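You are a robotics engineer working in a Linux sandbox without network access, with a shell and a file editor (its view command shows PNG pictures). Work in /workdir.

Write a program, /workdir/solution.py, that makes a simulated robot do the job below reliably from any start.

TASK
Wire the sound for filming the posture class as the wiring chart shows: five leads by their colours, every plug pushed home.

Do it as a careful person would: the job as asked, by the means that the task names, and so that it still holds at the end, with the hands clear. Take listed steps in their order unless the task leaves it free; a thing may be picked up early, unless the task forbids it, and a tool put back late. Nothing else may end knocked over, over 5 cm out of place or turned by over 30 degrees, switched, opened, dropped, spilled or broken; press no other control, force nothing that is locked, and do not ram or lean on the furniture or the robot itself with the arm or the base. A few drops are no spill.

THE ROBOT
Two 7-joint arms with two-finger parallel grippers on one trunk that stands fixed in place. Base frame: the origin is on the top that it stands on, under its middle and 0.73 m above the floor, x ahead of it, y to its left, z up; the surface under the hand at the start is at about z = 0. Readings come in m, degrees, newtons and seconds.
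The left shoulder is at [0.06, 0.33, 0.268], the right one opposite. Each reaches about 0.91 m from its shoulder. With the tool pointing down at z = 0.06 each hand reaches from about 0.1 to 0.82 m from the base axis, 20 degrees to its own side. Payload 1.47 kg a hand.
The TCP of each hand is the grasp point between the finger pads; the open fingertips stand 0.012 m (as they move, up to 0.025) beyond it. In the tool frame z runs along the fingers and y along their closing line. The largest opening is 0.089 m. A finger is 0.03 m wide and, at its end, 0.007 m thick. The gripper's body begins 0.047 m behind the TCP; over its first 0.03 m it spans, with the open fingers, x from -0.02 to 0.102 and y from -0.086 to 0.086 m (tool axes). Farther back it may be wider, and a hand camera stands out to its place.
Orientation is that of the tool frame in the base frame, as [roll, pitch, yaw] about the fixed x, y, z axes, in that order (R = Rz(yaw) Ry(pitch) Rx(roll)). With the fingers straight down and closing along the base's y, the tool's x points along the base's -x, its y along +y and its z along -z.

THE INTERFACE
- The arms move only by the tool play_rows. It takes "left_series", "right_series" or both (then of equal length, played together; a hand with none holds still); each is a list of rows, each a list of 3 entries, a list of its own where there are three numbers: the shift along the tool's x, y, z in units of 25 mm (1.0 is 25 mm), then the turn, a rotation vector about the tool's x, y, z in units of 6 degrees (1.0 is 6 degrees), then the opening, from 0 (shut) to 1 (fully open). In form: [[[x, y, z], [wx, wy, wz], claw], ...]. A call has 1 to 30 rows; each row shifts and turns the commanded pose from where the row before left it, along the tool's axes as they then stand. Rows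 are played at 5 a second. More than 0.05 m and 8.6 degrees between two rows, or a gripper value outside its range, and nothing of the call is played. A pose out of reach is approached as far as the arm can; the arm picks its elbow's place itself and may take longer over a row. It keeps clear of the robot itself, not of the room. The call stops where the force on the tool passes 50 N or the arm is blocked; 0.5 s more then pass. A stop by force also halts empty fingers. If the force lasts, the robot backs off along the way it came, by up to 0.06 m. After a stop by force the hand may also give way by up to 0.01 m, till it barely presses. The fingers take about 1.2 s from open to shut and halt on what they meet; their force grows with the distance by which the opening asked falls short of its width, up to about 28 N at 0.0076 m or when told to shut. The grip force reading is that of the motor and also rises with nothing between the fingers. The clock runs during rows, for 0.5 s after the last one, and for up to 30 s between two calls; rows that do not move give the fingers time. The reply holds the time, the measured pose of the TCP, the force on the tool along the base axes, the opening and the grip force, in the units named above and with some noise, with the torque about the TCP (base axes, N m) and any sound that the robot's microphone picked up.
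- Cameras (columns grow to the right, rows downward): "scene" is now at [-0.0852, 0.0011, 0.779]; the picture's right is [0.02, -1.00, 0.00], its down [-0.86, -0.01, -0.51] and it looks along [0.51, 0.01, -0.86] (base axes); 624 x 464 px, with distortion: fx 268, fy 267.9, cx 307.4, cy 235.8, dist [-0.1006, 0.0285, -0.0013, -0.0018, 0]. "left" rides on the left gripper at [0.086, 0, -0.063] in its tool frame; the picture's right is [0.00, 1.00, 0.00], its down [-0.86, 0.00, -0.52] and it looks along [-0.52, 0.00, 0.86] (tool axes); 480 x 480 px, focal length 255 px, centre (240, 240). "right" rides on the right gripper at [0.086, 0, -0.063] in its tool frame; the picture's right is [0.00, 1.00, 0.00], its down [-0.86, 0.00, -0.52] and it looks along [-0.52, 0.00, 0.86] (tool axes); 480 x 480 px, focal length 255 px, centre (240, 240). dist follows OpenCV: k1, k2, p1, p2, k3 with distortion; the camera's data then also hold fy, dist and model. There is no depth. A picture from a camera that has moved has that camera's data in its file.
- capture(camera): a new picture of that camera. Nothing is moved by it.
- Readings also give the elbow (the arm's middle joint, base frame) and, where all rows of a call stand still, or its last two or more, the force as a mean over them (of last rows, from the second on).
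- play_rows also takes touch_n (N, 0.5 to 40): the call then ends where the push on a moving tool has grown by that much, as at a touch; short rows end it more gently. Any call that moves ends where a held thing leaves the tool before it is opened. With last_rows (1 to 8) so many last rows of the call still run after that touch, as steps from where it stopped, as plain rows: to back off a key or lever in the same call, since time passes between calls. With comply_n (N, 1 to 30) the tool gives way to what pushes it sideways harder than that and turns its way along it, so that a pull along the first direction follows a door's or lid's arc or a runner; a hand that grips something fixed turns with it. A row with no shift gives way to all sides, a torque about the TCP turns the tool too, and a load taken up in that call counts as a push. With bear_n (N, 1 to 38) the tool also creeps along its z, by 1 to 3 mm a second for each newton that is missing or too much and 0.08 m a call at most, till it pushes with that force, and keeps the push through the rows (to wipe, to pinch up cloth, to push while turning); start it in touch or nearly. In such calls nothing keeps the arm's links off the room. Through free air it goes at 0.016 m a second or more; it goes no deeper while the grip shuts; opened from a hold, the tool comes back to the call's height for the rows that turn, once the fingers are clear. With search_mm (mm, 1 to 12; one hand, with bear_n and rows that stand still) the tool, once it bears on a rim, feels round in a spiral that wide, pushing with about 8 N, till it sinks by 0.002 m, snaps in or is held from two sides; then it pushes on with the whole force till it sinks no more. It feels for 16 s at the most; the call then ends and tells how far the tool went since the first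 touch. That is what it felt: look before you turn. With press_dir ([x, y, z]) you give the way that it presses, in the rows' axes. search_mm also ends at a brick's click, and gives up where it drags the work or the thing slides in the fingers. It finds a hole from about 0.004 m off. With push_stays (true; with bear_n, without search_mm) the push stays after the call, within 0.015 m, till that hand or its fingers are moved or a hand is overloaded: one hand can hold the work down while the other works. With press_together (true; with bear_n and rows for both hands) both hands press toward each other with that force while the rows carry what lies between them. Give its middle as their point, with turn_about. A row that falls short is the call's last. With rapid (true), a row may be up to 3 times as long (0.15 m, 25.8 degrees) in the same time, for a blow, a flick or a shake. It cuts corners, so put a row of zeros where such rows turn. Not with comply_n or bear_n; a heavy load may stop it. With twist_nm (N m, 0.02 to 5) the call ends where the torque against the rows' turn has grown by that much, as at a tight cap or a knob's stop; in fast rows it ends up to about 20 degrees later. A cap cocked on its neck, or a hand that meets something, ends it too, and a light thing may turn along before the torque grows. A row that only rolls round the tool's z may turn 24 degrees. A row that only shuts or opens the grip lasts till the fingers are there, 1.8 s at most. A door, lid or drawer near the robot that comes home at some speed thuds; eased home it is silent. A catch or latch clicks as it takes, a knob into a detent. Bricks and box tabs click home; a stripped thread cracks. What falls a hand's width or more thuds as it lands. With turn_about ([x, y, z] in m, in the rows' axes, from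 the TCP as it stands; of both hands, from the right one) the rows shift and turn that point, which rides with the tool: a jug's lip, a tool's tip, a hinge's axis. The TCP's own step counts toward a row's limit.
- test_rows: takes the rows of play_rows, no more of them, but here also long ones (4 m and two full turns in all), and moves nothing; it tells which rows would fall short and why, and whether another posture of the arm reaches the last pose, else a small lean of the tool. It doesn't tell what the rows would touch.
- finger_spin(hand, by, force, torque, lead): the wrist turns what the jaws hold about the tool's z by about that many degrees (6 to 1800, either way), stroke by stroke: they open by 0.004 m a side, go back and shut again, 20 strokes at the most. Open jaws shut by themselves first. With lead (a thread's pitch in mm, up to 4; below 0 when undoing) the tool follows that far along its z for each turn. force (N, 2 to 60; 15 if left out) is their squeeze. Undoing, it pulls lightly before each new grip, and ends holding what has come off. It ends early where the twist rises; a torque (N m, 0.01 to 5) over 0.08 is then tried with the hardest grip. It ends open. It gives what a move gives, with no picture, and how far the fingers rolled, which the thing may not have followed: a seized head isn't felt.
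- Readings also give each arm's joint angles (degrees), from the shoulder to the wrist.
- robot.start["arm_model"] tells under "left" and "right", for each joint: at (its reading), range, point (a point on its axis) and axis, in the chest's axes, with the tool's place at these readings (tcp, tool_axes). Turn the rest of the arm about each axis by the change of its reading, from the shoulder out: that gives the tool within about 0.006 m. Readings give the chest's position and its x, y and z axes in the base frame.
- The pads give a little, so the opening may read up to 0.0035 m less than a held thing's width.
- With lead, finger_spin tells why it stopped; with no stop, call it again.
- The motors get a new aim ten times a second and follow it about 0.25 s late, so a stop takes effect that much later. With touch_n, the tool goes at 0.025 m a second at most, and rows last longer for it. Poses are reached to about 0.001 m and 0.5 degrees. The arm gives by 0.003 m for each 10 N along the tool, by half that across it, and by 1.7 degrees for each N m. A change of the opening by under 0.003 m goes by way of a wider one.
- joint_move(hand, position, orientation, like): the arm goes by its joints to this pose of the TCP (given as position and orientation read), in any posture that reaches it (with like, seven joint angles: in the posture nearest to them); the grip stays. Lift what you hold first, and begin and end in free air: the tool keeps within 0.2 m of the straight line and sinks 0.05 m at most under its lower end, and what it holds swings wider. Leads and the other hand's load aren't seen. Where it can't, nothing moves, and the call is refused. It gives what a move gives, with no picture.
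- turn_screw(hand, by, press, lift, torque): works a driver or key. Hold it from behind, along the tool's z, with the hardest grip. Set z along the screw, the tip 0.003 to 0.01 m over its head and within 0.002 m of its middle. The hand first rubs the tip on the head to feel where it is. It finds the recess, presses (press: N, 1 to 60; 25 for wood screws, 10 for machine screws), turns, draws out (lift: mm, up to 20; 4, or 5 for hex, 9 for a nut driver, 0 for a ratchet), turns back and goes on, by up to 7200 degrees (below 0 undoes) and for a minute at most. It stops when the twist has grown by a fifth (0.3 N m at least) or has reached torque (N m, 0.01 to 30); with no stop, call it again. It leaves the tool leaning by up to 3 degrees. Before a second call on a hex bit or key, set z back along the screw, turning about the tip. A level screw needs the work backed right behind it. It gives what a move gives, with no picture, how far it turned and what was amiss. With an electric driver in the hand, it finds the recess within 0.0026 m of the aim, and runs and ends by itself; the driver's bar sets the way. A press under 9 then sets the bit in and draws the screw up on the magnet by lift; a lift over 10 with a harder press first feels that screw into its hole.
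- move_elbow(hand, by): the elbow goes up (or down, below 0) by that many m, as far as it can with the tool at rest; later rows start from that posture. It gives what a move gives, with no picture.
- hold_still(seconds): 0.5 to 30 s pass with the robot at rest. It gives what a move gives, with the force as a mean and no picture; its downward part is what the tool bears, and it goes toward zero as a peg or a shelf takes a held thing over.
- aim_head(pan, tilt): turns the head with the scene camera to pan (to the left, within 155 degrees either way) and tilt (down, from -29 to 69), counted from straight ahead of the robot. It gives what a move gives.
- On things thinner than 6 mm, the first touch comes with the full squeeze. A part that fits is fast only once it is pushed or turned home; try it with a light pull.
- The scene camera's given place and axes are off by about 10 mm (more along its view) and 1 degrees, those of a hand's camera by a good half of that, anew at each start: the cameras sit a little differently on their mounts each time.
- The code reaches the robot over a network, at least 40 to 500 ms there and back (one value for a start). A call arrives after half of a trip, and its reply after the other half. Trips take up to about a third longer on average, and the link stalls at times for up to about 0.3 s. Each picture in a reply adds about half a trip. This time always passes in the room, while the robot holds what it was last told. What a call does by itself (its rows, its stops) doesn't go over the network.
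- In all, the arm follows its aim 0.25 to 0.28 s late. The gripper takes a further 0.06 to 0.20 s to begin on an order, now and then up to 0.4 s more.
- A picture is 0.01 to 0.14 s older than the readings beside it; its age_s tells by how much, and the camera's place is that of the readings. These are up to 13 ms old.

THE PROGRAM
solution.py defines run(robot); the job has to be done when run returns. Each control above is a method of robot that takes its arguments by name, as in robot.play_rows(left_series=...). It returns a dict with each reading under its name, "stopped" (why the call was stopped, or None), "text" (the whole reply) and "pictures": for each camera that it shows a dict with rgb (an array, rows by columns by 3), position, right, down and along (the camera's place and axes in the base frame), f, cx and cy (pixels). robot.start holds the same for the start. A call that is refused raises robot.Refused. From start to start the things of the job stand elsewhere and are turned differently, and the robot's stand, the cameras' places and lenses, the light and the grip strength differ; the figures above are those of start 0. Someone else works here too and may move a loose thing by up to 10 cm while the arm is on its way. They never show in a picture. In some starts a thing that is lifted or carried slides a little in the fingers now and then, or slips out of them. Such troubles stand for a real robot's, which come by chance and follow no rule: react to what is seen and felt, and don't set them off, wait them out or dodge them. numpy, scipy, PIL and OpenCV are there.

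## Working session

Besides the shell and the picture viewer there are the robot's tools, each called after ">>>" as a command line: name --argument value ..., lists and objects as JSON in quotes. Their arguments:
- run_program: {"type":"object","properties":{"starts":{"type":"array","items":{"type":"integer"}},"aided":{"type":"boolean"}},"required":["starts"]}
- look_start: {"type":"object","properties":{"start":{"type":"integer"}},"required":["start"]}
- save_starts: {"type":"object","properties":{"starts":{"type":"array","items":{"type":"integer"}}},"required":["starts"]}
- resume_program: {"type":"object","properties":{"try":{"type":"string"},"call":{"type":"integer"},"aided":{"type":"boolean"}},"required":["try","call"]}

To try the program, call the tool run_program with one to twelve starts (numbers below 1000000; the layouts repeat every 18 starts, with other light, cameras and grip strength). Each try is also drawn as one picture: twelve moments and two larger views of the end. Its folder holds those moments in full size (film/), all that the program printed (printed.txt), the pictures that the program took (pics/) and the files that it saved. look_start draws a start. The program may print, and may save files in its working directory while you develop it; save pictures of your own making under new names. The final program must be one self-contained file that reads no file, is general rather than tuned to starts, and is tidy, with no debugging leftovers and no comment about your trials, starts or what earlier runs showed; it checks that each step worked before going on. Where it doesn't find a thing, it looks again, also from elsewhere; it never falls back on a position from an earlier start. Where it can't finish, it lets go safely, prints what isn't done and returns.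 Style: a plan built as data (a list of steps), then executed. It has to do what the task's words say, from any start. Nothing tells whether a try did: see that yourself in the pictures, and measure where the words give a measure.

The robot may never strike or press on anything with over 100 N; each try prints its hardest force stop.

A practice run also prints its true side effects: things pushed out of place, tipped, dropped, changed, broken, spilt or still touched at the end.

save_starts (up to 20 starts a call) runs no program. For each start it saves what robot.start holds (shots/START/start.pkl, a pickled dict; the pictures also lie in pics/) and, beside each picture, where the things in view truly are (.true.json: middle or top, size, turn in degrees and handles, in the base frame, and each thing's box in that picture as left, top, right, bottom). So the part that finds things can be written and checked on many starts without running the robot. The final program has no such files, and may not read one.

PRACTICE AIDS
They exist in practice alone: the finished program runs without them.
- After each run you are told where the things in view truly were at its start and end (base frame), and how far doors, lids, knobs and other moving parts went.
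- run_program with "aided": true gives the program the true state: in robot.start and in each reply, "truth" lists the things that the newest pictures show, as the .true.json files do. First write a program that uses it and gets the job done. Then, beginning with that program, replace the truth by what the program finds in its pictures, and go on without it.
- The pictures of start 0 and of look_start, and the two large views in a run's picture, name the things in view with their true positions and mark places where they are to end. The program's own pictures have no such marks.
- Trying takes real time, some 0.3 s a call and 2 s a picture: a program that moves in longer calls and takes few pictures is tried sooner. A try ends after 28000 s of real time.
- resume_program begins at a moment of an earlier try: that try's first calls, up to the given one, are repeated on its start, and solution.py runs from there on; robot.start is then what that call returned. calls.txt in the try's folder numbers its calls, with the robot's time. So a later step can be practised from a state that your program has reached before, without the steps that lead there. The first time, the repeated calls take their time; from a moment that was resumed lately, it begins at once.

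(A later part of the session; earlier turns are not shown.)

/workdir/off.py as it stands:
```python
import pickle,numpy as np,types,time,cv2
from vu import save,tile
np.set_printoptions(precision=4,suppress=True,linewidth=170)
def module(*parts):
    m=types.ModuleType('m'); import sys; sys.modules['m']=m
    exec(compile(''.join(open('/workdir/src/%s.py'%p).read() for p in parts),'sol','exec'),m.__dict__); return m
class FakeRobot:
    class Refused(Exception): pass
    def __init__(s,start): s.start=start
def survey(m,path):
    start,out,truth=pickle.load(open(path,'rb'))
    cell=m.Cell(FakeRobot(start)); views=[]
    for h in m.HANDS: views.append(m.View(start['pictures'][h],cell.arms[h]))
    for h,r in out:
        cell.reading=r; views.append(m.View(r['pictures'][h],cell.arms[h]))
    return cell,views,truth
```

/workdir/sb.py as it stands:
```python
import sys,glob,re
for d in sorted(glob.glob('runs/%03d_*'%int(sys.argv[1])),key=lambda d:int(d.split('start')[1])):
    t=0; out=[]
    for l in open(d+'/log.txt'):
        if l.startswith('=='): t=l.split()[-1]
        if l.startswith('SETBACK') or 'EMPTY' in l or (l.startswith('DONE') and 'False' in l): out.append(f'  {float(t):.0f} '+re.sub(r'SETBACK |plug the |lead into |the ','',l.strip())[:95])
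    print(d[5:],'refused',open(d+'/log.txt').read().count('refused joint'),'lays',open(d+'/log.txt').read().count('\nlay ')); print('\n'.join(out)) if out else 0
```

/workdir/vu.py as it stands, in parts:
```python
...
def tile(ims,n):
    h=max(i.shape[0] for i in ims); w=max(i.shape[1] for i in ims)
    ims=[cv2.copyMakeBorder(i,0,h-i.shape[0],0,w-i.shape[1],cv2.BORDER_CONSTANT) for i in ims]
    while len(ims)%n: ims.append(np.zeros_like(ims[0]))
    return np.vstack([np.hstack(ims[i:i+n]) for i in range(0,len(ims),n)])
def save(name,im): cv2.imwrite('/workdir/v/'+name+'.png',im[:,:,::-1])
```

>>> run_program --starts '[72,73,74,75,76,77,78,79,80,84,85,86]' --aided false

```text
start 72: the program ran to its end; ended at 1222 s after 676 calls; force stops 0; side effects: none; picture: runs/051_start72/film.png
truly, at the start (base frame, m): red lead middle [0.231, -0.038, 0.003]; red plug middle [0.273, 0.26, 0.007], turned -11.0 degrees; red plug middle [0.193, -0.337, 0.007], turned 171.0 degrees; yellow lead middle [0.179, 0.111, 0.003]; yellow plug middle [0.231, 0.344, 0.006], turned 3.0 degrees; yellow plug middle [0.127, -0.122, 0.006], turned -5.0 degrees; green lead middle [0.365, -0.107, 0.003]; green plug middle [0.362, 0.118, 0.006], turned 4.0 degrees; green plug middle [0.366, -0.33, 0.006], turned 176.0 degrees; blue lead middle [0.278, -0.074, 0.003]; blue plug middle [0.307, 0.136, 0.009], turned 4.0 degrees; blue plug middle [0.284, -0.287, 0.006], turned -179.0 degrees; purple lead middle [0.309, 0.09, 0.003]; purple plug middle [0.301, 0.357, 0.008], turned 179.0 degrees; purple plug middle [0.317, -0.177, 0.008], turned 166.0 degrees; clip microphone receiver middle [0.451, 0.24, 0.057], turned -96.0 degrees
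truly, at the end (base frame, m): red lead middle [0.417, 0.159, 0.073]; red plug middle [0.384, 0.341, 0.046], turned -36.0 degrees; red plug middle [0.415, 0.028, 0.052], turned -172.0 degrees; yellow lead middle [0.48, 0.117, 0.128]; yellow plug middle [0.425, 0.243, 0.05], turned 8.0 degrees; yellow plug middle [0.415, 0.066, 0.06], turned 96.0 degrees; green lead middle [0.482, 0.093, 0.107]; green plug middle [0.425, 0.152, 0.044], turned 14.0 degrees; green plug middle [0.415, -0.01, 0.06], turned -54.0 degrees; blue lead middle [0.464, -0.128, 0.14]; blue plug middle [0.415, -0.086, 0.06], turned 80.0 degrees; blue plug middle [0.405, -0.177, 0.042], turned 141.0 degrees; purple lead middle [0.446, -0.14, 0.111]; purple plug middle [0.415, -0.048, 0.052], turned -5.0 degrees; purple plug middle [0.465, -0.297, 0.074], turned -155.0 degrees; barrel roller middle [0.27, -0.585, 0.026], turned -180.0 degrees
All ten plugs are home.

start 73: the program ran to its end; ended at 1138 s after 703 calls; force stops 0; side effects: none; picture: runs/051_start73/film.png
truly, at the start (base frame, m): red lead middle [0.26, -0.084, 0.003]; red plug middle [0.28, 0.217, 0.007], turned 170.0 degrees; red plug middle [0.251, -0.385, 0.008], turned 163.0 degrees; yellow lead middle [0.233, 0.11, 0.003]; yellow plug middle [0.295, 0.339, 0.006], turned -9.0 degrees; yellow plug middle [0.173, -0.12, 0.006], turned 148.0 degrees; green lead middle [0.355, -0.095, 0.003]; green plug middle [0.348, 0.13, 0.006], turned 5.0 degrees; green plug middle [0.361, -0.318, 0.006], turned 178.0 degrees; blue lead middle [0.2, -0.101, 0.004]; blue plug middle [0.099, 0.08, 0.006], turned -134.0 degrees; blue plug middle [0.229, -0.309, 0.006], turned -1.0 degrees; purple lead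 middle [0.316, -0.04, 0.003]; purple plug middle [0.326, 0.227, 0.007], turned 177.0 degrees; purple plug middle [0.309, -0.307, 0.007], turned -1.0 degrees; video camera middle [0.452, -0.245, 0.058], turned -83.0 degrees
truly, at the end (base frame, m): red lead middle [0.413, 0.109, 0.073]; red plug middle [0.392, 0.296, 0.046], turned -44.0 degrees; red plug middle [0.402, -0.027, 0.052], turned -152.0 degrees; yellow lead middle [0.469, 0.082, 0.13]; yellow plug middle [0.413, 0.205, 0.05], turned 25.0 degrees; yellow plug middle [0.397, 0.01, 0.06], turned 146.0 degrees; green lead middle [0.466, -0.001, 0.139]; green plug middle [0.426, 0.101, 0.044], turned 3.0 degrees; green plug middle [0.407, -0.065, 0.06], turned 101.0 degrees; blue lead middle [0.467, -0.183, 0.147]; blue plug middle [0.418, -0.14, 0.06], turned 54.0 degrees; blue plug middle [0.421, -0.249, 0.042], turned 159.0 degrees; purple lead middle [0.431, -0.198, 0.1]; purple plug middle [0.413, -0.103, 0.052], turned -45.0 degrees; purple plug middle [0.415, -0.345, 0.074], turned -126.0 degrees; barrel roller middle [0.27, -0.635, 0.026], turned -180.0 degrees
All ten plugs are home.

start 74: the program ran to its end; ended at 1222 s after 707 calls; force stops 0; side effects: none; picture: runs/051_start74/film.png
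truly, at the start (base frame, m): red lead middle [0.241, -0.056, 0.003]; red plug middle [0.248, 0.234, 0.007], turned 11.0 degrees; red plug middle [0.224, -0.342, 0.007], turned -163.0 degrees; yellow lead middle [0.167, -0.065, 0.003]; yellow plug middle [0.178, 0.173, 0.006], turned 13.0 degrees; yellow plug middle [0.157, -0.304, 0.006], turned 5.0 degrees; green lead middle [0.33, -0.15, 0.004]; green plug middle [0.338, 0.074, 0.006], turned 177.0 degrees; green plug middle [0.319, -0.373, 0.006], turned -3.0 degrees; blue lead middle [0.237, -0.154, 0.004]; blue plug middle [0.229, 0.057, 0.006], turned 172.0 degrees; blue plug middle [0.258, -0.366, 0.006], turned 4.0 degrees; purple lead middle [0.311, -0.032, 0.003]; purple plug middle [0.309, 0.233, 0.007], turned -175.0 degrees; purple plug middle [0.319, -0.292, 0.007], turned -8.0 degrees; barrel roller middle [0.27, -0.686, 0.026], turned 180.0 degrees
truly, at the end (base frame, m): red lead middle [0.407, 0.057, 0.077]; red plug middle [0.387, 0.252, 0.046], turned 29.0 degrees; red plug middle [0.413, -0.08, 0.052], turned 103.0 degrees; yellow lead middle [0.422, 0.016, 0.086]; yellow plug middle [0.415, 0.152, 0.05], turned 37.0 degrees; yellow plug middle [0.413, -0.042, 0.06], turned 56.0 degrees; green lead middle [0.398, -0.085, 0.068]; green plug middle [0.414, -0.118, 0.06], turned 127.0 degrees; blue lead middle [0.477, -0.209, 0.106]; blue plug middle [0.415, -0.194, 0.06], turned 53.0 degrees; blue plug middle [0.415, -0.286, 0.042], turned 159.0 degrees; purple lead middle [0.515, -0.257, 0.13]; purple plug middle [0.415, -0.156, 0.052], turned -166.0 degrees; purple plug middle [0.473, -0.405, 0.074], turned -1.0 degrees; barrel roller middle [0.27, -0.686, 0.026], turned 180.0 degrees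; ribbed roller middle [0.324, -0.686, 0.026], turned -180.0 degrees
All ten plugs are home.

start 75: the program ran to its end; ended at 1868 s after 912 calls; force stops 0; side effects: none; picture: runs/051_start75/film.png
truly, at the start (base frame, m): red lead middle [0.288, 0.04, 0.003]; red plug middle [0.287, 0.342, 0.007], turned 1.0 degrees; red plug middle [0.287, -0.262, 0.007], turned 179.0 degrees; yellow lead middle [0.188, -0.028, 0.003]; yellow plug middle [0.224, 0.207, 0.006], turned 162.0 degrees; yellow plug middle [0.143, -0.263, 0.006], turned -3.0 degrees; green lead middle [0.344, -0.048, 0.003]; green plug middle [0.352, 0.176, 0.006], turned 1.0 degrees; green plug middle [0.334, -0.272, 0.006], turned 174.0 degrees; blue lead middle [0.235, -0.039, 0.004]; blue plug middle [0.154, 0.153, 0.006], turned -160.0 degrees; blue plug middle [0.245, -0.24, 0.006], turned -20.0 degrees; purple lead middle [0.325, 0.072, 0.003]; purple plug middle [0.331, 0.339, 0.008], turned 176.0 degrees; purple plug middle [0.319, -0.195, 0.008], turned 165.0 degrees; music player middle [0.431, 0.145, 0.054], turned -83.0 degrees
truly, at the end (base frame, m): red lead middle [0.409, 0.155, 0.091]; red plug middle [0.405, 0.35, 0.046], turned 35.0 degrees; red plug middle [0.403, 0.021, 0.052], turned 112.0 degrees; yellow lead middle [0.408, 0.128, 0.081]; yellow plug middle [0.415, 0.247, 0.05], turned 52.0 degrees; yellow plug middle [0.406, 0.059, 0.06], turned 78.0 degrees; green lead middle [0.38, 0.006, 0.06]; green plug middle [0.406, 0.142, 0.044], turned 22.0 degrees; green plug middle [0.4, -0.017, 0.06], turned 51.0 degrees; blue lead middle [0.457, -0.106, 0.132]; blue plug middle [0.394, -0.092, 0.06], turned 80.0 degrees; blue plug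 middle [0.42, -0.189, 0.042], turned 159.0 degrees; purple lead middle [0.431, -0.176, 0.088]; purple plug middle [0.397, -0.054, 0.052], turned -79.0 degrees; purple plug middle [0.427, -0.306, 0.074], turned -141.0 degrees; barrel roller middle [0.27, -0.586, 0.026], turned 180.0 degrees
Setback in the step 'plug the green lead into MUSIC': the fingers shut to 0 mm on the green lead.
Setback in the step 'plug the yellow lead into CLIP OUT': the pin did not find the hole.
Setback in the step 'plug the purple lead into SPKR': the purple plug is not where it was seen.
All ten plugs are home.

start 76: the program ran to its end; ended at 1240 s after 708 calls; force stops 0; side effects: none; picture: runs/051_start76/film.png
truly, at the start (base frame, m): red lead middle [0.185, 0.004, 0.003]; red plug middle [0.205, 0.306, 0.007], turned -3.0 degrees; red plug middle [0.165, -0.297, 0.007], turned 175.0 degrees; yellow lead middle [0.119, 0.03, 0.003]; yellow plug middle [0.128, 0.269, 0.006], turned 14.0 degrees; yellow plug middle [0.111, -0.209, 0.006], turned 5.0 degrees; green lead middle [0.304, 0.006, 0.003]; green plug middle [0.314, 0.23, 0.006], turned 1.0 degrees; green plug middle [0.293, -0.217, 0.006], turned 173.0 degrees; blue lead middle [0.289, -0.087, 0.003]; blue plug middle [0.291, 0.127, 0.006], turned 178.0 degrees; blue plug middle [0.29, -0.301, 0.006], turned 2.0 degrees; purple lead middle [0.246, -0.034, 0.003]; purple plug middle [0.257, 0.233, 0.007], turned 177.0 degrees; purple plug middle [0.237, -0.301, 0.007], turned -1.0 degrees; video camera middle [0.401, -0.197, 0.058], turned -96.0 degrees
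truly, at the end (base frame, m): red lead middle [0.36, 0.176, 0.069]; red plug middle [0.397, 0.351, 0.046], turned -46.0 degrees; red plug middle [0.345, 0.025, 0.052], turned -170.0 degrees; yellow lead middle [0.423, 0.142, 0.13]; yellow plug middle [0.369, 0.249, 0.05], turned -168.0 degrees; yellow plug middle [0.345, 0.063, 0.06], turned -13.0 degrees; green lead middle [0.414, 0.049, 0.138]; green plug middle [0.383, 0.148, 0.044], turned 34.0 degrees; green plug middle [0.345, -0.013, 0.06], turned 90.0 degrees; blue lead middle [0.39, -0.133, 0.157]; blue plug middle [0.344, -0.089, 0.06], turned 81.0 degrees; blue plug middle [0.371, -0.193, 0.042], turned 155.0 degrees; purple lead middle [0.354, -0.147, 0.097]; purple plug middle [0.345, -0.051, 0.052], turned 99.0 degrees; purple plug middle [0.364, -0.302, 0.074], turned 138.0 degrees; barrel roller middle [0.22, -0.586, 0.026], turned 180.0 degrees
truly, parts that move: room door lever turns from 0 (shut) to 40 (open) degrees: -0 at the start, -0 to -0 on the way, -0 at the end
All ten plugs are home.

start 77: the program ran to its end; ended at 1065 s after 650 calls; force stops 0; side effects: none; picture: runs/051_start77/film.png
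truly, at the start (base frame, m): red lead middle [0.271, -0.037, 0.003]; red plug middle [0.252, 0.265, 0.007], turned 4.0 degrees; red plug middle [0.288, -0.338, 0.007], turned -178.0 degrees; yellow lead middle [0.163, -0.014, 0.003]; yellow plug middle [0.119, 0.221, 0.006], turned 27.0 degrees; yellow plug middle [0.207, -0.249, 0.006], turned 18.0 degrees; green lead middle [0.359, -0.101, 0.003]; green plug middle [0.362, 0.123, 0.006], turned 2.0 degrees; green plug middle [0.355, -0.325, 0.006], turned 175.0 degrees; blue lead middle [0.243, -0.116, 0.003]; blue plug middle [0.251, 0.098, 0.006], turned 176.0 degrees; blue plug middle [0.238, -0.33, 0.006], turned 1.0 degrees; purple lead middle [0.312, 0.059, 0.003]; purple plug middle [0.293, 0.325, 0.008], turned -178.0 degrees; purple plug middle [0.332, -0.207, 0.008], turned 170.0 degrees; video camera middle [0.435, -0.24, 0.058], turned -89.0 degrees
truly, at the end (base frame, m): red lead middle [0.456, 0.115, 0.104]; red plug middle [0.482, 0.309, 0.046], turned 35.0 degrees; red plug middle [0.411, -0.02, 0.052], turned 69.0 degrees; yellow lead middle [0.482, 0.082, 0.124]; yellow plug middle [0.422, 0.202, 0.05], turned 38.0 degrees; yellow plug middle [0.41, 0.018, 0.06], turned 115.0 degrees; green lead middle [0.473, 0.003, 0.135]; green plug middle [0.432, 0.106, 0.044], turned 6.0 degrees; green plug middle [0.412, -0.058, 0.06], turned 113.0 degrees; blue lead middle [0.462, -0.187, 0.142]; blue plug middle [0.414, -0.134, 0.06], turned 52.0 degrees; blue plug middle [0.404, -0.241, 0.042], turned 137.0 degrees; purple lead middle [0.428, -0.194, 0.1]; purple plug middle [0.413, -0.096, 0.052], turned -55.0 degrees; purple plug middle [0.413, -0.346, 0.074], turned -135.0 degrees; barrel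 roller middle [0.27, -0.635, 0.026], turned -180.0 degrees
truly, parts that move: room door lever turns from 0 (shut) to 40 (open) degrees: -0 at the start, -0 to -0 on the way, -0 at the end
All ten plugs are home.

start 78: the program ran to its end; ended at 1598 s after 925 calls; force stops 0; side effects: none; picture: runs/051_start78/film.png
truly, at the start (base frame, m): red lead middle [0.238, -0.01, 0.003]; red plug middle [0.237, 0.292, 0.007], turned 1.0 degrees; red plug middle [0.237, -0.312, 0.007], turned 179.0 degrees; yellow lead middle [0.14, -0.069, 0.003]; yellow plug middle [0.109, 0.168, 0.006], turned 23.0 degrees; yellow plug middle [0.171, -0.306, 0.006], turned 15.0 degrees; green lead middle [0.3, -0.099, 0.004]; green plug middle [0.3, 0.125, 0.006], turned -8.0 degrees; green plug middle [0.31, -0.322, 0.006], turned 179.0 degrees; blue lead middle [0.203, -0.08, 0.003]; blue plug middle [0.204, 0.134, 0.006], turned 178.0 degrees; blue plug middle [0.204, -0.294, 0.006], turned 3.0 degrees; purple lead middle [0.327, 0.048, 0.004]; purple plug middle [0.385, 0.308, 0.008], turned -61.0 degrees; purple plug middle [0.274, -0.213, 0.008], turned 0.0 degrees; video camera middle [0.396, -0.235, 0.058], turned -90.0 degrees
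truly, at the end (base frame, m): red lead middle [0.396, 0.116, 0.091]; red plug middle [0.496, 0.279, 0.046], turned -39.0 degrees; red plug middle [0.353, -0.012, 0.052], turned 89.0 degrees; yellow lead middle [0.426, 0.087, 0.117]; yellow plug middle [0.367, 0.203, 0.05], turned 24.0 degrees; yellow plug middle [0.353, 0.026, 0.06], turned 87.0 degrees; green lead middle [0.394, 0.019, 0.091]; green plug middle [0.374, 0.113, 0.044], turned 177.0 degrees; green plug middle [0.353, -0.05, 0.06], turned 83.0 degrees; blue lead middle [0.389, -0.175, 0.155]; blue plug middle [0.353, -0.126, 0.06], turned -148.0 degrees; blue plug middle [0.365, -0.235, 0.042], turned -39.0 degrees; purple lead middle [0.364, -0.166, 0.116]; purple plug middle [0.353, -0.088, 0.052], turned -45.0 degrees; purple plug middle [0.367, -0.343, 0.074], turned -34.0 degrees; barrel roller middle [0.22, -0.635, 0.026], turned -180.0 degrees
truly, parts that move: light switch rocker turns from -7 (shut) to 7 (open) degrees: 7 at the start, 7 to 7 on the way, 7 at the end
Setback in the step 'plug the purple lead into SPKR': no hand can get at the purple lead's end.
Setback in the step 'plug the purple lead into SPKR': no hand can get at the purple lead's end.
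All ten plugs are home.

start 79: the program ran to its end; ended at 1435 s after 871 calls; force stops 0; side effects: none; picture: runs/051_start79/film.png
truly, at the start (base frame, m): red lead middle [0.316, 0.053, 0.004]; red plug middle [0.338, 0.354, 0.007], turned -3.0 degrees; red plug middle [0.296, -0.247, 0.007], turned 176.0 degrees; yellow lead middle [0.245, 0.069, 0.003]; yellow plug middle [0.298, 0.301, 0.006], turned -3.0 degrees; yellow plug middle [0.187, -0.162, 0.006], turned -5.0 degrees; green lead middle [0.35, -0.154, 0.003]; green plug middle [0.338, 0.07, 0.006], turned 7.0 degrees; green plug middle [0.361, -0.377, 0.006], turned 178.0 degrees; blue lead middle [0.251, -0.114, 0.003]; blue plug middle [0.28, 0.097, 0.006], turned 178.0 degrees; blue plug middle [0.187, -0.316, 0.006], turned -21.0 degrees; purple lead middle [0.325, -0.088, 0.003]; purple plug middle [0.335, 0.178, 0.007], turned 179.0 degrees; purple plug middle [0.321, -0.354, 0.007], turned 0.0 degrees; music player middle [0.438, 0.04, 0.054], turned -93.0 degrees
truly, at the end (base frame, m): red lead middle [0.397, 0.057, 0.065]; red plug middle [0.408, 0.247, 0.046], turned -160.0 degrees; red plug middle [0.415, -0.072, 0.052], turned -22.0 degrees; yellow lead middle [0.379, 0.098, 0.058]; yellow plug middle [0.419, 0.15, 0.05], turned 45.0 degrees; yellow plug middle [0.415, -0.034, 0.06], turned -119.0 degrees; green lead middle [0.452, -0.019, 0.093]; green plug middle [0.412, 0.042, 0.044], turned 142.0 degrees; green plug middle [0.415, -0.11, 0.06], turned 177.0 degrees; blue lead middle [0.474, -0.219, 0.136]; blue plug middle [0.415, -0.186, 0.06], turned 58.0 degrees; blue plug middle [0.418, -0.27, 0.042], turned 150.0 degrees; purple lead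 middle [0.446, -0.246, 0.104]; purple plug middle [0.415, -0.148, 0.052], turned -74.0 degrees; purple plug middle [0.417, -0.379, 0.074], turned -128.0 degrees; barrel roller middle [0.27, -0.685, 0.026], turned -180.0 degrees
Setback in the step 'plug the green lead into MUSIC OUT': the fingers shut to 0 mm on the green lead.
Setback in the step 'plug the purple lead into SPKR': no hand can get at the purple lead's end.
Setback in the step 'plug the purple lead into SPKR': no hand can get at the purple lead's end.
Setback in the step 'plug the purple lead into SPKR': no hand can get at the purple lead's end.
Setback in the step 'plug the purple lead into SPKR': no hand can get at the purple lead's end.
Setback in the step 'plug the purple lead into SPKR': the fingers shut to 0 mm on the purple lead.
All ten plugs are home.

start 80: the program ran to its end; ended at 1055 s after 652 calls; force stops 0; side effects: none; picture: runs/051_start80/film.png
truly, at the start (base frame, m): red lead middle [0.286, -0.051, 0.003]; red plug middle [0.284, 0.251, 0.007], turned 1.0 degrees; red plug middle [0.286, -0.353, 0.007], turned 179.0 degrees; yellow lead middle [0.204, -0.059, 0.003]; yellow plug middle [0.259, 0.174, 0.006], turned 4.0 degrees; yellow plug middle [0.148, -0.291, 0.006], turned -4.0 degrees; green lead middle [0.357, -0.12, 0.003]; green plug middle [0.356, 0.104, 0.006], turned 3.0 degrees; green plug middle [0.356, -0.344, 0.006], turned 176.0 degrees; blue lead middle [0.224, -0.142, 0.003]; blue plug middle [0.25, 0.071, 0.006], turned 172.0 degrees; blue plug middle [0.2, -0.354, 0.006], turned -5.0 degrees; purple lead middle [0.322, -0.07, 0.003]; purple plug middle [0.322, 0.197, 0.008], turned 178.0 degrees; purple plug middle [0.322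, -0.337, 0.008], turned 169.0 degrees; video camera middle [0.438, -0.278, 0.058], turned -85.0 degrees
truly, at the end (base frame, m): red lead middle [0.42, 0.064, 0.087]; red plug middle [0.439, 0.255, 0.046], turned 34.0 degrees; red plug middle [0.415, -0.072, 0.052], turned 91.0 degrees; yellow lead middle [0.38, 0.092, 0.059]; yellow plug middle [0.424, 0.154, 0.05], turned 50.0 degrees; yellow plug middle [0.415, -0.034, 0.06], turned -111.0 degrees; green lead middle [0.469, -0.051, 0.144]; green plug middle [0.425, 0.04, 0.044], turned 3.0 degrees; green plug middle [0.415, -0.11, 0.06], turned 113.0 degrees; blue lead middle [0.472, -0.238, 0.134]; blue plug middle [0.415, -0.186, 0.06], turned 29.0 degrees; blue plug middle [0.407, -0.281, 0.042], turned 158.0 degrees; purple lead middle [0.431, -0.247, 0.107]; purple plug middle [0.415, -0.148, 0.052], turned -48.0 degrees; purple plug middle [0.417, -0.385, 0.074], turned -135.0 degrees; barrel roller middle [0.27, -0.685, 0.026], turned -180.0 degrees
All ten plugs are home.

start 84: the program ran to its end; ended at 1347 s after 768 calls; force stops 0; side effects: none; picture: runs/051_start84/film.png
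truly, at the start (base frame, m): red lead middle [0.275, 0.038, 0.003]; red plug middle [0.262, 0.34, 0.007], turned 3.0 degrees; red plug middle [0.287, -0.263, 0.007], turned -179.0 degrees; yellow lead middle [0.205, 0.192, 0.003]; yellow plug middle [0.199, 0.431, 0.006], turned 20.0 degrees; yellow plug middle [0.211, -0.047, 0.006], turned 11.0 degrees; green lead middle [0.346, -0.004, 0.003]; green plug middle [0.342, 0.221, 0.006], turned 4.0 degrees; green plug middle [0.348, -0.227, 0.006], turned 177.0 degrees; blue lead middle [0.236, -0.008, 0.003]; blue plug middle [0.232, 0.206, 0.006], turned 179.0 degrees; blue plug middle [0.241, -0.222, 0.006], turned 4.0 degrees; purple lead middle [0.315, 0.097, 0.003]; purple plug middle [0.32, 0.364, 0.007], turned 178.0 degrees; purple plug middle [0.311, -0.17, 0.007], turned 0.0 degrees; video camera middle [0.436, -0.146, 0.058], turned -90.0 degrees
truly, at the end (base frame, m): red lead middle [0.407, 0.219, 0.066]; red plug middle [0.414, 0.405, 0.046], turned -36.0 degrees; red plug middle [0.403, 0.075, 0.052], turned -156.0 degrees; yellow lead middle [0.484, 0.18, 0.132]; yellow plug middle [0.433, 0.3, 0.05], turned 28.0 degrees; yellow plug middle [0.406, 0.113, 0.06], turned 122.0 degrees; green lead middle [0.459, 0.105, 0.139]; green plug middle [0.415, 0.204, 0.044], turned 33.0 degrees; green plug middle [0.401, 0.037, 0.06], turned 107.0 degrees; blue lead middle [0.444, -0.077, 0.149]; blue plug middle [0.397, -0.039, 0.06], turned 69.0 degrees; blue plug middle [0.405, -0.146, 0.042], turned 154.0 degrees; purple lead middle [0.416, -0.089, 0.1]; purple plug middle [0.399, -0.001, 0.052], turned 81.0 degrees; purple plug middle [0.426, -0.255, 0.074], turned 151.0 degrees; barrel roller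 middle [0.27, -0.536, 0.026], turned 180.0 degrees
Setback in the step 'plug the red lead into MIC': the left arm has no clear way.
All ten plugs are home.

start 85: the program ran to its end; ended at 2416 s after 1199 calls; force stops 0; side effects: none; picture: runs/051_start85/film.png
truly, at the start (base frame, m): red lead middle [0.285, -0.061, 0.004]; red plug middle [0.289, 0.24, 0.007], turned 179.0 degrees; red plug middle [0.289, -0.361, 0.007], turned 2.0 degrees; yellow lead middle [0.199, -0.069, 0.003]; yellow plug middle [0.229, 0.168, 0.006], turned 166.0 degrees; yellow plug middle [0.17, -0.306, 0.006], turned -4.0 degrees; green lead middle [0.361, -0.121, 0.003]; green plug middle [0.372, 0.103, 0.006], turned 0.0 degrees; green plug middle [0.348, -0.344, 0.006], turned 173.0 degrees; blue lead middle [0.224, -0.133, 0.004]; blue plug middle [0.184, 0.076, 0.006], turned -156.0 degrees; blue plug middle [0.236, -0.345, 0.006], turned 2.0 degrees; purple lead middle [0.285, -0.159, 0.003]; purple plug middle [0.311, 0.106, 0.007], turned 1.0 degrees; video camera middle [0.435, -0.268, 0.058], turned -92.0 degrees; monitor speaker middle [0.569, -0.346, 0.041], turned -89.0 degrees
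truly, at the end (base frame, m): red lead middle [0.416, 0.061, 0.076]; red plug middle [0.435, 0.256, 0.046], turned 25.0 degrees; red plug middle [0.414, -0.065, 0.052], turned 94.0 degrees; yellow lead middle [0.472, 0.03, 0.146]; yellow plug middle [0.426, 0.147, 0.05], turned 30.0 degrees; yellow plug middle [0.414, -0.027, 0.06], turned 83.0 degrees; green lead middle [0.467, -0.045, 0.144]; green plug middle [0.428, 0.051, 0.044], turned 9.0 degrees; green plug middle [0.413, -0.103, 0.06], turned 90.0 degrees; blue lead middle [0.456, -0.217, 0.148]; blue plug middle [0.412, -0.178, 0.06], turned 17.0 degrees; blue plug middle [0.404, -0.267, 0.042], turned 157.0 degrees; purple lead middle [0.459, -0.263, 0.097]; purple plug middle [0.412, -0.141, 0.052], turned 11.0 degrees; purple plug middle [0.543, -0.347, 0.074], turned 177.0 degrees; barrel roller middle [0.27, -0.686, 0.026], turned 180.0 degrees
truly, parts that move: light switch rocker turns from -7 (shut) to 7 (open) degrees: 7 at the start, 7 to 7 on the way, 7 at the end
Setback in the step 'plug the purple lead into SPKR IN': the purple plug could not be taken so that it fits SPKR IN.
Setback in the step 'plug the purple lead into SPKR IN': the purple plug could not be taken so that it fits SPKR IN.
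All ten plugs are home.

start 86: the program ran to its end; ended at 1342 s after 671 calls; force stops 0; side effects: none; picture: runs/051_start86/film.png
truly, at the start (base frame, m): red lead middle [0.244, -0.021, 0.003]; red plug middle [0.279, 0.279, 0.007], turned -6.0 degrees; red plug middle [0.207, -0.321, 0.007], turned 172.0 degrees; yellow lead middle [0.188, -0.038, 0.003]; yellow plug middle [0.219, 0.199, 0.006], turned 9.0 degrees; yellow plug middle [0.157, -0.275, 0.006], turned 0.0 degrees; green lead middle [0.359, -0.166, 0.003]; green plug middle [0.352, 0.058, 0.006], turned 5.0 degrees; green plug middle [0.364, -0.389, 0.006], turned 177.0 degrees; blue lead middle [0.291, -0.175, 0.003]; blue plug middle [0.265, 0.038, 0.006], turned -174.0 degrees; blue plug middle [0.319, -0.387, 0.006], turned 9.0 degrees; purple lead middle [0.319, 0.042, 0.003]; purple plug middle [0.323, 0.309, 0.008], turned 177.0 degrees; purple plug middle [0.315, -0.225, 0.008], turned 166.0 degrees; music player middle [0.455, 0.097, 0.054], turned -90.0 degrees
truly, at the end (base frame, m): red lead middle [0.406, 0.134, 0.068]; red plug middle [0.404, 0.319, 0.046], turned -37.0 degrees; red plug middle [0.419, -0.013, 0.052], turned 169.0 degrees; yellow lead middle [0.452, 0.06, 0.096]; yellow plug middle [0.403, 0.191, 0.05], turned 48.0 degrees; yellow plug middle [0.419, 0.025, 0.06], turned 64.0 degrees; green lead middle [0.474, 0.006, 0.142]; green plug middle [0.429, 0.097, 0.044], turned 3.0 degrees; green plug middle [0.418, -0.051, 0.06], turned 120.0 degrees; blue lead middle [0.462, -0.142, 0.132]; blue plug middle [0.417, -0.127, 0.06], turned -21.0 degrees; blue plug middle [0.405, -0.218, 0.042], turned 158.0 degrees; purple lead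 middle [0.434, -0.171, 0.1]; purple plug middle [0.417, -0.089, 0.052], turned -41.0 degrees; purple plug middle [0.421, -0.321, 0.074], turned -131.0 degrees; barrel roller middle [0.27, -0.635, 0.026], turned -180.0 degrees
All ten plugs are home.
```

```bash
cd /workdir && python3 sb.py 051 2>&1 | cut -c1-200 | head -50; grep -h "THUD\|STOP\|SNAG\|RIGHTED\|EMPTY\|AFRESH" runs/051_*/log.txt | cut -c1-120 | sort | uniq -c | sort -rn | head -20; python3 - <<'E'
from vu import *
import glob
ims=[]
for s in (72,73,74,75,76,77,78,79,80,84,85,86):
    f=cv2.imread(sorted(glob.glob(f'runs/051_start{s}/film/*.png'))[-1])[:,:,::-1]
    im=cv2.resize(f[60:250,170:470],(480,304),interpolation=cv2.INTER_CUBIC).copy(); cv2.putText(im,str(s),(5,25),0,.9,(255,0,0),2); ims.append(im)
save('a',tile(ims,3))
E
```

```text
051_start72 refused 2 lays 4
051_start73 refused 1 lays 2
051_start74 refused 2 lays 3
051_start75 refused 0 lays 4
  189 green MUSIC fingers shut to 0 mm on green lead
  681 yellow CLIP OUT pin did not find hole
  1250 purple SPKR purple plug is not where it was seen
  1391 DONE SPKR False None
051_start76 refused 4 lays 4
051_start77 refused 0 lays 3
051_start78 refused 2 lays 9
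  1092 purple SPKR no hand can get at purple lead's end
  1105 purple SPKR no hand can get at purple lead's end
051_start79 refused 2 lays 7
  101 green MUSIC OUT fingers shut to 0 mm on green lead
  994 purple SPKR no hand can get at purple lead's end
  1007 purple SPKR no hand can get at purple lead's end
  1009 purple SPKR no hand can get at purple lead's end
  1044 purple SPKR no hand can get at purple lead's end
  1257 purple SPKR fingers shut to 0 mm on purple lead
051_start80 refused 2 lays 2
051_start84 refused 0 lays 3
  1125 red MIC left arm has no clear way
051_start85 refused 1 lays 11
  1084 purple SPKR IN purple plug could not be taken so that it fits SPKR IN
  1625 purple SPKR IN purple plug could not be taken so that it fits SPKR IN
051_start86 refused 1 lays 3
      3 RIGHTED
      2 AFRESH SPKR False 0.003 None
      1 AFRESH SPKR True 0.003 None
```

View /workdir/v/a.png

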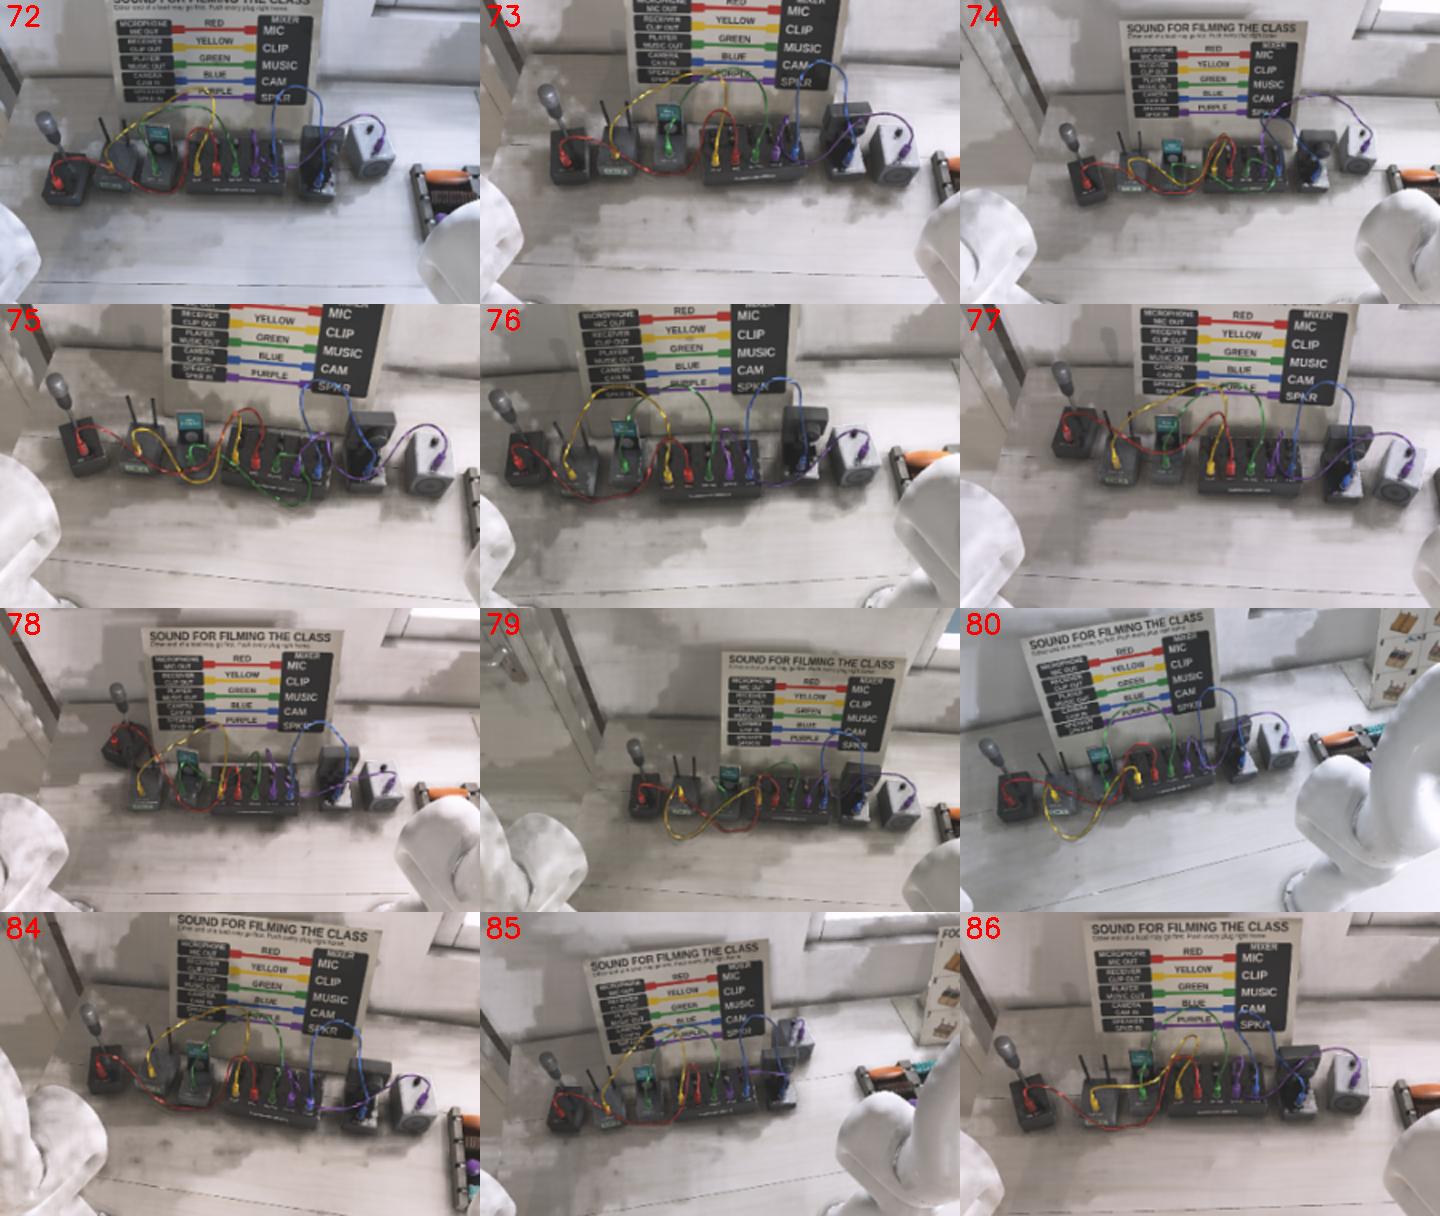

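```bash
cd /workdir && grep "DONE MUSIC OUT" -B2 runs/051_start74/log.txt | cut -c1-120; echo ---85; awk '/^== purple SPKR IN/{f=1} /^DONE SPKR IN/{print; exit} f' runs/051_start85/log.txt | grep -v "^ tap\|^ push\|^ try\|^close\|^cover" | cut -c1-135 | head -80
```

```text
 push [0.1 0.7 0.3] F=[0.3, -2.6, 12.8] gap=0.0118 
 push [0.1 0.8 0.1] F=[0.2, -1.7, 15.8] gap=0.0118 
DONE MUSIC OUT True None
---85
== purple SPKR IN t 669.6
stand (np.float64(0.47364228658078716), np.float64(0.41607846685262445), 0.35)
stand (np.float64(0.47364228658078716), np.float64(0.41607846685262445), 0.35)
stand (0.33, 0.25, 0.34)
merits [0.9 0.58 0.45 0.45 0.87 0.67 0.96 0.75 0.96 0.74]
survey {'MIC': array([ 1., 1., -0.]), 'MIC OUT': array([ 0., -0., -0.]), 'SPKR': array([ 1., 1., -0.]), 'SPKR IN': array([-0., -0., 1.]
move [ 0.25 -0.427 0.008] -90 right G(14,180,25,0) None 3.6 [ -33. -32. -9. 165. 15. 64. -139.]
then G(14,180,25,0) None 4.0 3
shut 0.0146 [-0. 0. 0.8] None
lay [ 0.223 -0.382 0.008] -95
== purple SPKR IN t 813.5
stand (np.float64(0.4733282382839307), np.float64(0.4161420427524592), 0.35)
stand (np.float64(0.4733282382839307), np.float64(0.4161420427524592), 0.35)
stand (0.33, 0.25, 0.34)
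merits [0.9 0.57 0.45 0.45 0.82 0.67 0.96 0.76 0.95 0.74]
survey {'MIC OUT': array([-0., 0., -0.]), 'MIC': array([-0., 0., -0.]), 'SPKR': array([ 0., 0., -0.]), 'SPKR IN': array([ 1., 0., -1.])
move [ 0.231 -0.388 0.008] -70 right G(6,180,25,0) None 5.0 [ -11. -39. -25. 167. 1. 69. -139.]
then G(6,180,25,0) None 5.1 1
shut 0.0149 [-0.2 0.1 0.7] None
lay [ 0.314 -0.22 0.008] -92
== purple SPKR IN t 950.8
stand (np.float64(0.4739632170831148), np.float64(0.4158707160790328), 0.35)
stand (np.float64(0.4739632170831148), np.float64(0.4158707160790328), 0.35)
stand (0.33, 0.25, 0.34)
merits [0.89 0.57 0.45 0.45 0.84 0.65 0.95 0.76 0.95 0.74]
survey {'MIC OUT': array([-0., -0., 0.]), 'MIC': array([-0., -0., -0.]), 'SPKR': array([ 0., -0., -0.]), 'SPKR IN': array([-0., -0., 0.
move [ 0.331 -0.233 0.008] -40 left G(14,0,0,0) None 0.8 [62. 34. 3. 89. -2. 57. 26.]
then G(14,0,0,0) None 1.0 4
shut 0.0148 [-0.7 -0.2 0.5] None
lay [ 0.332 -0.24 0.008] -41
== purple SPKR IN t 1083.6
stand (np.float64(0.4737446437871547), np.float64(0.41596098394247194), 0.35)
stand (np.float64(0.4737446437871547), np.float64(0.41596098394247194), 0.35)
stand (0.33, 0.25, 0.34)
merits [0.89 0.58 0.45 0.45 0.85 0.67 0.96 0.76 0.97 0.74]
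survey {'MIC OUT': array([ 0., 0., -0.]), 'MIC': array([-0., 0., 0.]), 'SPKR': array([-0., 0., 0.]), 'SPKR IN': array([ 0., -0., -0.])}
move [ 0.335 -0.24 0.008] -40 left G(14,180,0,0) None 1.5 [ 46. 38. 25. 86. -18. 60. -145.]
then G(14,180,0,0) None 1.5 1
shut 0.0149 [-0.6 0.3 1. ] None
lay [ 0.342 -0.326 0.008] -66
SETBACK plug the purple lead into SPKR IN the purple plug could not be taken so that it fits SPKR IN
== purple SPKR IN t 1220.9
move [ 0.346 -0.324 0.008] -60 left G(14,0,0,0) None 1.1 [64. 56. 4. 50. -4. 73. 8.]
then G(14,0,0,0) None 1.3 4
shut 0.0147 [ 0.4 -0.2 -0. ] None
lay [ 0.343 -0.326 0.008] -64
== purple SPKR IN t 1343.7
stand (np.float64(0.47380045774123797), np.float64(0.4160704879203981), 0.35)
stand (np.float64(0.47380045774123797), np.float64(0.4160704879203981), 0.35)
stand (0.33, 0.25, 0.34)
merits [0.91 0.57 0.45 0.45 0.85 0.63 0.94 0.75 0.94 0.72]
survey {'MIC OUT': array([-0., 0., -0.]), 'MIC': array([ 0., 0., -0.]), 'SPKR': array([ 0., -0., -0.]), 'SPKR IN': array([-0., 0., -0.]
move [ 0.345 -0.325 0.008] -60 left G(14,0,25,0) None 2.9 [ 51. 39. 19. 92. -28. 29. 26.]
then G(14,0,25,0) None 2.9 3
shut 0.0149 [-0.2 0.1 0.2] None
lay [ 0.325 -0.38 0.008] -112
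== purple SPKR IN t 1485.8
stand (np.float64(0.4737295187257176), np.float64(0.4160210828314256), 0.35)
stand (np.float64(0.4737295187257176), np.float64(0.4160210828314256), 0.35)
stand (0.33, 0.25, 0.34)
merits [0.9 0.6 0.45 0.45 0.84 0.66 0.97 0.74 0.96 0.74]
survey {'MIC': array([-0., -0., 1.]), 'MIC OUT': array([ 0., -0., 0.]), 'SPKR': array([-0., 0., 0.]), 'SPKR IN': array([ 0., -0., 0.])}
move [ 0.331 -0.382 0.008] -100 left G(14,0,25,0) None 1.5 [ 57. 50. 14. 70. 6. 41. -40.]
then G(14,0,25,0) None 1.5 6
shut 0.0147 [-0.1 -0.3 0.7] None
lay [ 0.167 -0.115 0.008] 176
== purple SPKR IN t 1625.4
stand (np.float64(0.4737519516369075), np.float64(0.41624336574066956), 0.35)
stand (np.float64(0.4737519516369075), np.float64(0.41624336574066956), 0.35)
stand (0.33, 0.25, 0.34)
merits [0.91 0.59 0.45 0.45 0.85 0.66 0.95 0.75 0.96 0.73]
survey {'MIC': array([ 0., 0., -0.]), 'MIC OUT': array([ 0., -0., -0.]), 'SPKR': array([ 0., -0., -0.]), 'SPKR IN': array([ 0., 0., -0.
move [ 0.125 -0.157 0.008] -140 left G(14,0,50,0) None 2.5 [ 25. 13. 40. 134. 66. 45. -130.]
then G(14,0,50,0) None 2.5 3
shut 0.0152 [ 0.4 1. -0.3] None
lay [ 0.149 -0.176 0.008] -168
SETBACK plug the purple lead into SPKR IN the purple plug could not be taken so that it fits SPKR IN
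== purple SPKR IN t 1759.8
stand (np.float64(0.4739417224269071), np.float64(0.41606423566062906), 0.35)
stand (np.float64(0.4739417224269071), np.float64(0.41606423566062906), 0.35)
```

```bash
cd /workdir && for s in 78 79; do echo ---$s; awk '/^== purple SPKR t/{f=1} /^DONE SPKR T/{print; exit} f' runs/051_start$s/log.txt | grep -v "^ tap\|^ push\|^ try\|^cover" | cut -c1-135 | head -44; done; grep -l RIGHTED runs/051_*/log.txt; cat replay.py
```

```text
---78
== purple SPKR t 1092.5
SETBACK plug the purple lead into SPKR no hand can get at the purple lead's end
== purple SPKR t 1105.1
SETBACK plug the purple lead into SPKR no hand can get at the purple lead's end
== purple SPKR t 1108.0
draw out [0.334 0.102 0.008] 72 10 22
move [0.334 0.102 0.008] 102 left G(120,180,0,0)C z80 None 21.0 [ 17. -1. 33. 124. 1. 57. -34.]
shut 0.003 [ 1.2 0. -0.7] None
lifted 0.096 F=[0.0, 0.2, 0.0] gap=0.003 
lay [0.203 0.04 0.008] 102
== purple SPKR t 1188.1
move [0.264 0.05 0.008] 70 left G(6,0,50,0) None 3.8 [ 92. 20. -19. 118. -22. 85. 152.]
close 0.84 0.034 [ 0. -3. -0.] None
then G(6,0,50,0) None 4.8 2
close 0.88 0.018 [ 0. -0. -0.] None
shut 0.015 [-0.7 -1.1 -0.2] None
lay [0.197 0.038 0.008] 116
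== purple SPKR t 1242.0
move [0.199 0.043 0.008] 110 left G(22,0,50,0) -15 10.1 [ 15. 50. 65. 102. -28. 108. -154.]
close 0.92 0.017 [-1. -3. -0.] None
then G(22,0,50,0) 0 10.2 3
close 0.94 0.013 [-0. -0. -0.] None
shut 0.0151 [ 0.5 0.9 -0.7] None
before 0 [-14. -16. 90. 136. -37. 40. -75.] F=[0.1, 0.5, -0.6] gap=0.0151 
hover slid -1.0 side 1.1 ring [-2. 0. 0.] None F=[-0.6, 0.1, -0.7] gap=0.0151 
straighten 5.7 None F=[0.5, 0.6, -1.3] gap=0.0151 
DONE SPKR True None
---79
== purple SPKR t 994.3
SETBACK plug the purple lead into SPKR no hand can get at the purple lead's end
== purple SPKR t 1006.6
SETBACK plug the purple lead into SPKR no hand can get at the purple lead's end
== purple SPKR t 1008.9
draw out [0.373 0.003 0.008] 12 10 7
SETBACK plug the purple lead into SPKR no hand can get at the purple lead's end
== purple SPKR t 1043.7
SETBACK plug the purple lead into SPKR no hand can get at the purple lead's end
== red MIC OUT t 1051.1
move [0.358 0.285 0.008] 90 right G(14,0,0,-10) None 3.8 [ 68. 43. -2. 75. -9. 58. -19.]
close 0.67 0.068 [-2. -1. -0.] None
then G(14,0,0,-10) None 3.9 6
close 0.73 0.061 [ 1. -1. -0.] None
shut 0.0143 [ 0.4 -0.9 -1. ] None
lay [0.331 0.283 0.008] 96
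== red MIC OUT t 1090.9
move [0.33 0.285 0.008] 100 right G(22,-6,50,0) 45 16.8 [ 71. 27. -11. 111. 99. 28. -118.]
close 0.93 0.01 [ 0. -1. -0.] None
then G(22,-6,50,0) 30 15.5 4
close 0.94 0.006 [ 1. -0. -0.] None
shut 0.0146 [0.2 0.8 1.3] None
before 30 [ 63. 14. 4. 120. -65. 25. -88.] F=[-0.7, 0.2, -0.8] gap=0.0146 
hover slid 1.8 side -0.8 ring [-0.9 0.5 0. ] None F=[0.9, 0.2, -0.4] gap=0.0146 
DONE MIC OUT True None
== red MIC t 1169.2
move [ 0.316 -0.258 0.008] -100 left G(22,0,50,0) 0 9.1 [ 77. 24. -20. 116. 97. 36. -121.]
close 0.96 0.004 [1. 1. 0.] None
then G(22,0,50,0) 0 8.9 4
close 0.96 0.005 [ 0. -0. -0.] None
shut 0.0147 [ 0.4 -0. 1.3] None
before 0 [-25. -11. 92. 136. -46. 37. -76.] F=[-0.1, 0.3, -0.2] gap=0.0147 
hover slid -0.2 side 0.4 ring [0.1 0.6 0. ] None F=[-0.5, -0.8, -0.3] gap=0.0147 
DONE MIC True None
overlay [('red', 'yellow', 3)]
== purple SPKR t 1256.8
move [0.383 0.054 0.008] 70 left G(78,180,0,0)C z1 None 4.4 [ 40. 7. 10. 129. -2. 44. -58.]
shut 0.0 [ 0.5 1.3 11.7] None
SETBACK plug the purple lead into SPKR the fingers shut to 0 mm on the purple lead
== purple SPKR t 1282.8
move [0.376 0.054 0.008] 80 left G(77,0,30,0)C z1 None 4.5 [ 72. 21. -13. 110. -19. 71. 140.]
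shut 0.003 [ 1. -0.6 1.5] None
lay [ 0.291 -0.096 0.008] 105
== purple SPKR t 1328.1
runs/051_start75/log.txt
from off import *
from vu import load
from pv import pictures
import os,re,sys
m=module('p1','p2','p3','p4','dev'); m.log=lambda *a:None
def view(cell,f,gap=0.089):
    h='left' if 'left' in f else 'right'; arm=cell.arms[h]; v0=m.View(cell.robot.start['pictures'][h],arm); v=m.View(load(f),arm)
    p0,R0=cell.start_pose[h]; Rt=v.given_axes@v0.given_axes.T@R0; v.hand_pose=(v.given_place-Rt@R0.T@(v0.given_place-p0),Rt); v.gap=gap; return v
def cell_at(run,s,t,n=2):
    cell=m.Cell(FakeRobot(pickle.load(open(f'shots/{s%18}/start.pkl','rb')))); cell.start_pose={h:a.pose for h,a in cell.arms.items()}
    P=pictures(run,s); c=f'v/cell{run}_{s}.pkl'; arms=list(cell.arms.values())
    if not os.path.exists(c):
        t0=[float(l.split()[-1]) for l in open(f'runs/{run:03d}_start{s}/log.txt') if l.startswith('==')][0]; V=[view(cell,f) for (_,tt),f in P if tt<t0][:18]
        S=[(v,p) for v in V for p in m.find_rings(v,np.array([0.45,0,0.045]),0.15,0.58,scales=(0.93,1.1))]
        for tol in (0.014,0.004): G=m.group_sightings(S,tol,2); m.calibrate(arms,G)
        K=m.name_sockets(m.group_sightings(S,0.002,2),.25)
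        pickle.dump(({k:(x.place,x.turn) for k,x in K.items()},[(a.mount,m.colour_cast([v for v in V if v.arm is a])) for a in arms]),open(c,'wb'))
    K,A=pickle.load(open(c,'rb')); cell.sockets={k:m.Socket(k,*x) for k,x in K.items()}
    for a,(mo,w) in zip(arms,A): a.mount,a.white=mo,w
    now=0
    for l in open(f'runs/{run:03d}_start{s}/log.txt'):
        if l.startswith('=='): now=float(l.split()[-1]); lead=[x for x in m.LEADS if x.colour==l.split()[1]][0]
        if now>=t-1: break
        if l.startswith('DONE'): cell.sockets[re.match(r'DONE (.*) (True|False)',l)[1]].lead=lead
    cell.views=[view(cell,f) for (c,tt),f in P if tt>t+.2 and load(f)['position'][2]>.3][:n]
    return cell
L={l.colour[0]:l for l in m.LEADS}
def why(cell,plug):
    out={}
    for g in m.SHIFTING_GRASPS:
        if not cell.has_room(g,plug): k='room'
        elif g.crowding(plug,cell.views)>60: k='crowd'
        else:
            pose=g.pose(plug); k=''
            for a in cell.arms.values():
                for i,(ps,mg) in enumerate(m.picking_stops(pose,pose[0][2]+.04)):
                    q=a.linkage.postures(ps)
                    if not len(q): k+=f' ik{i}'; break
                    th,ro=a.clearance(q[::3],gap=g.gap(plug.lead),other_at=m.Arm.PARKED)
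                    if not ((th>mg)&(ro>.005)).any(): k+=f' thing{i}' if not (th>mg).any() else f' robot{i}'; break
                else: k+=' ok'
        out[k]=out.get(k,0)+1
    return out
if __name__=='__main__':
  for a in sys.argv[2:]:
    s,t,c=a.split(':'); cell=cell_at(int(sys.argv[1]),int(s),float(t))
    for p in cell.loose_plugs(L[c],cell.views)[:2]:
        print(a,p.shoulder.round(3),round(m.azimuth_of(p.direction)),'dev %.3f'%m.box_distance(p.at(-.014),cell.device_boxes()),why(cell,p))
```

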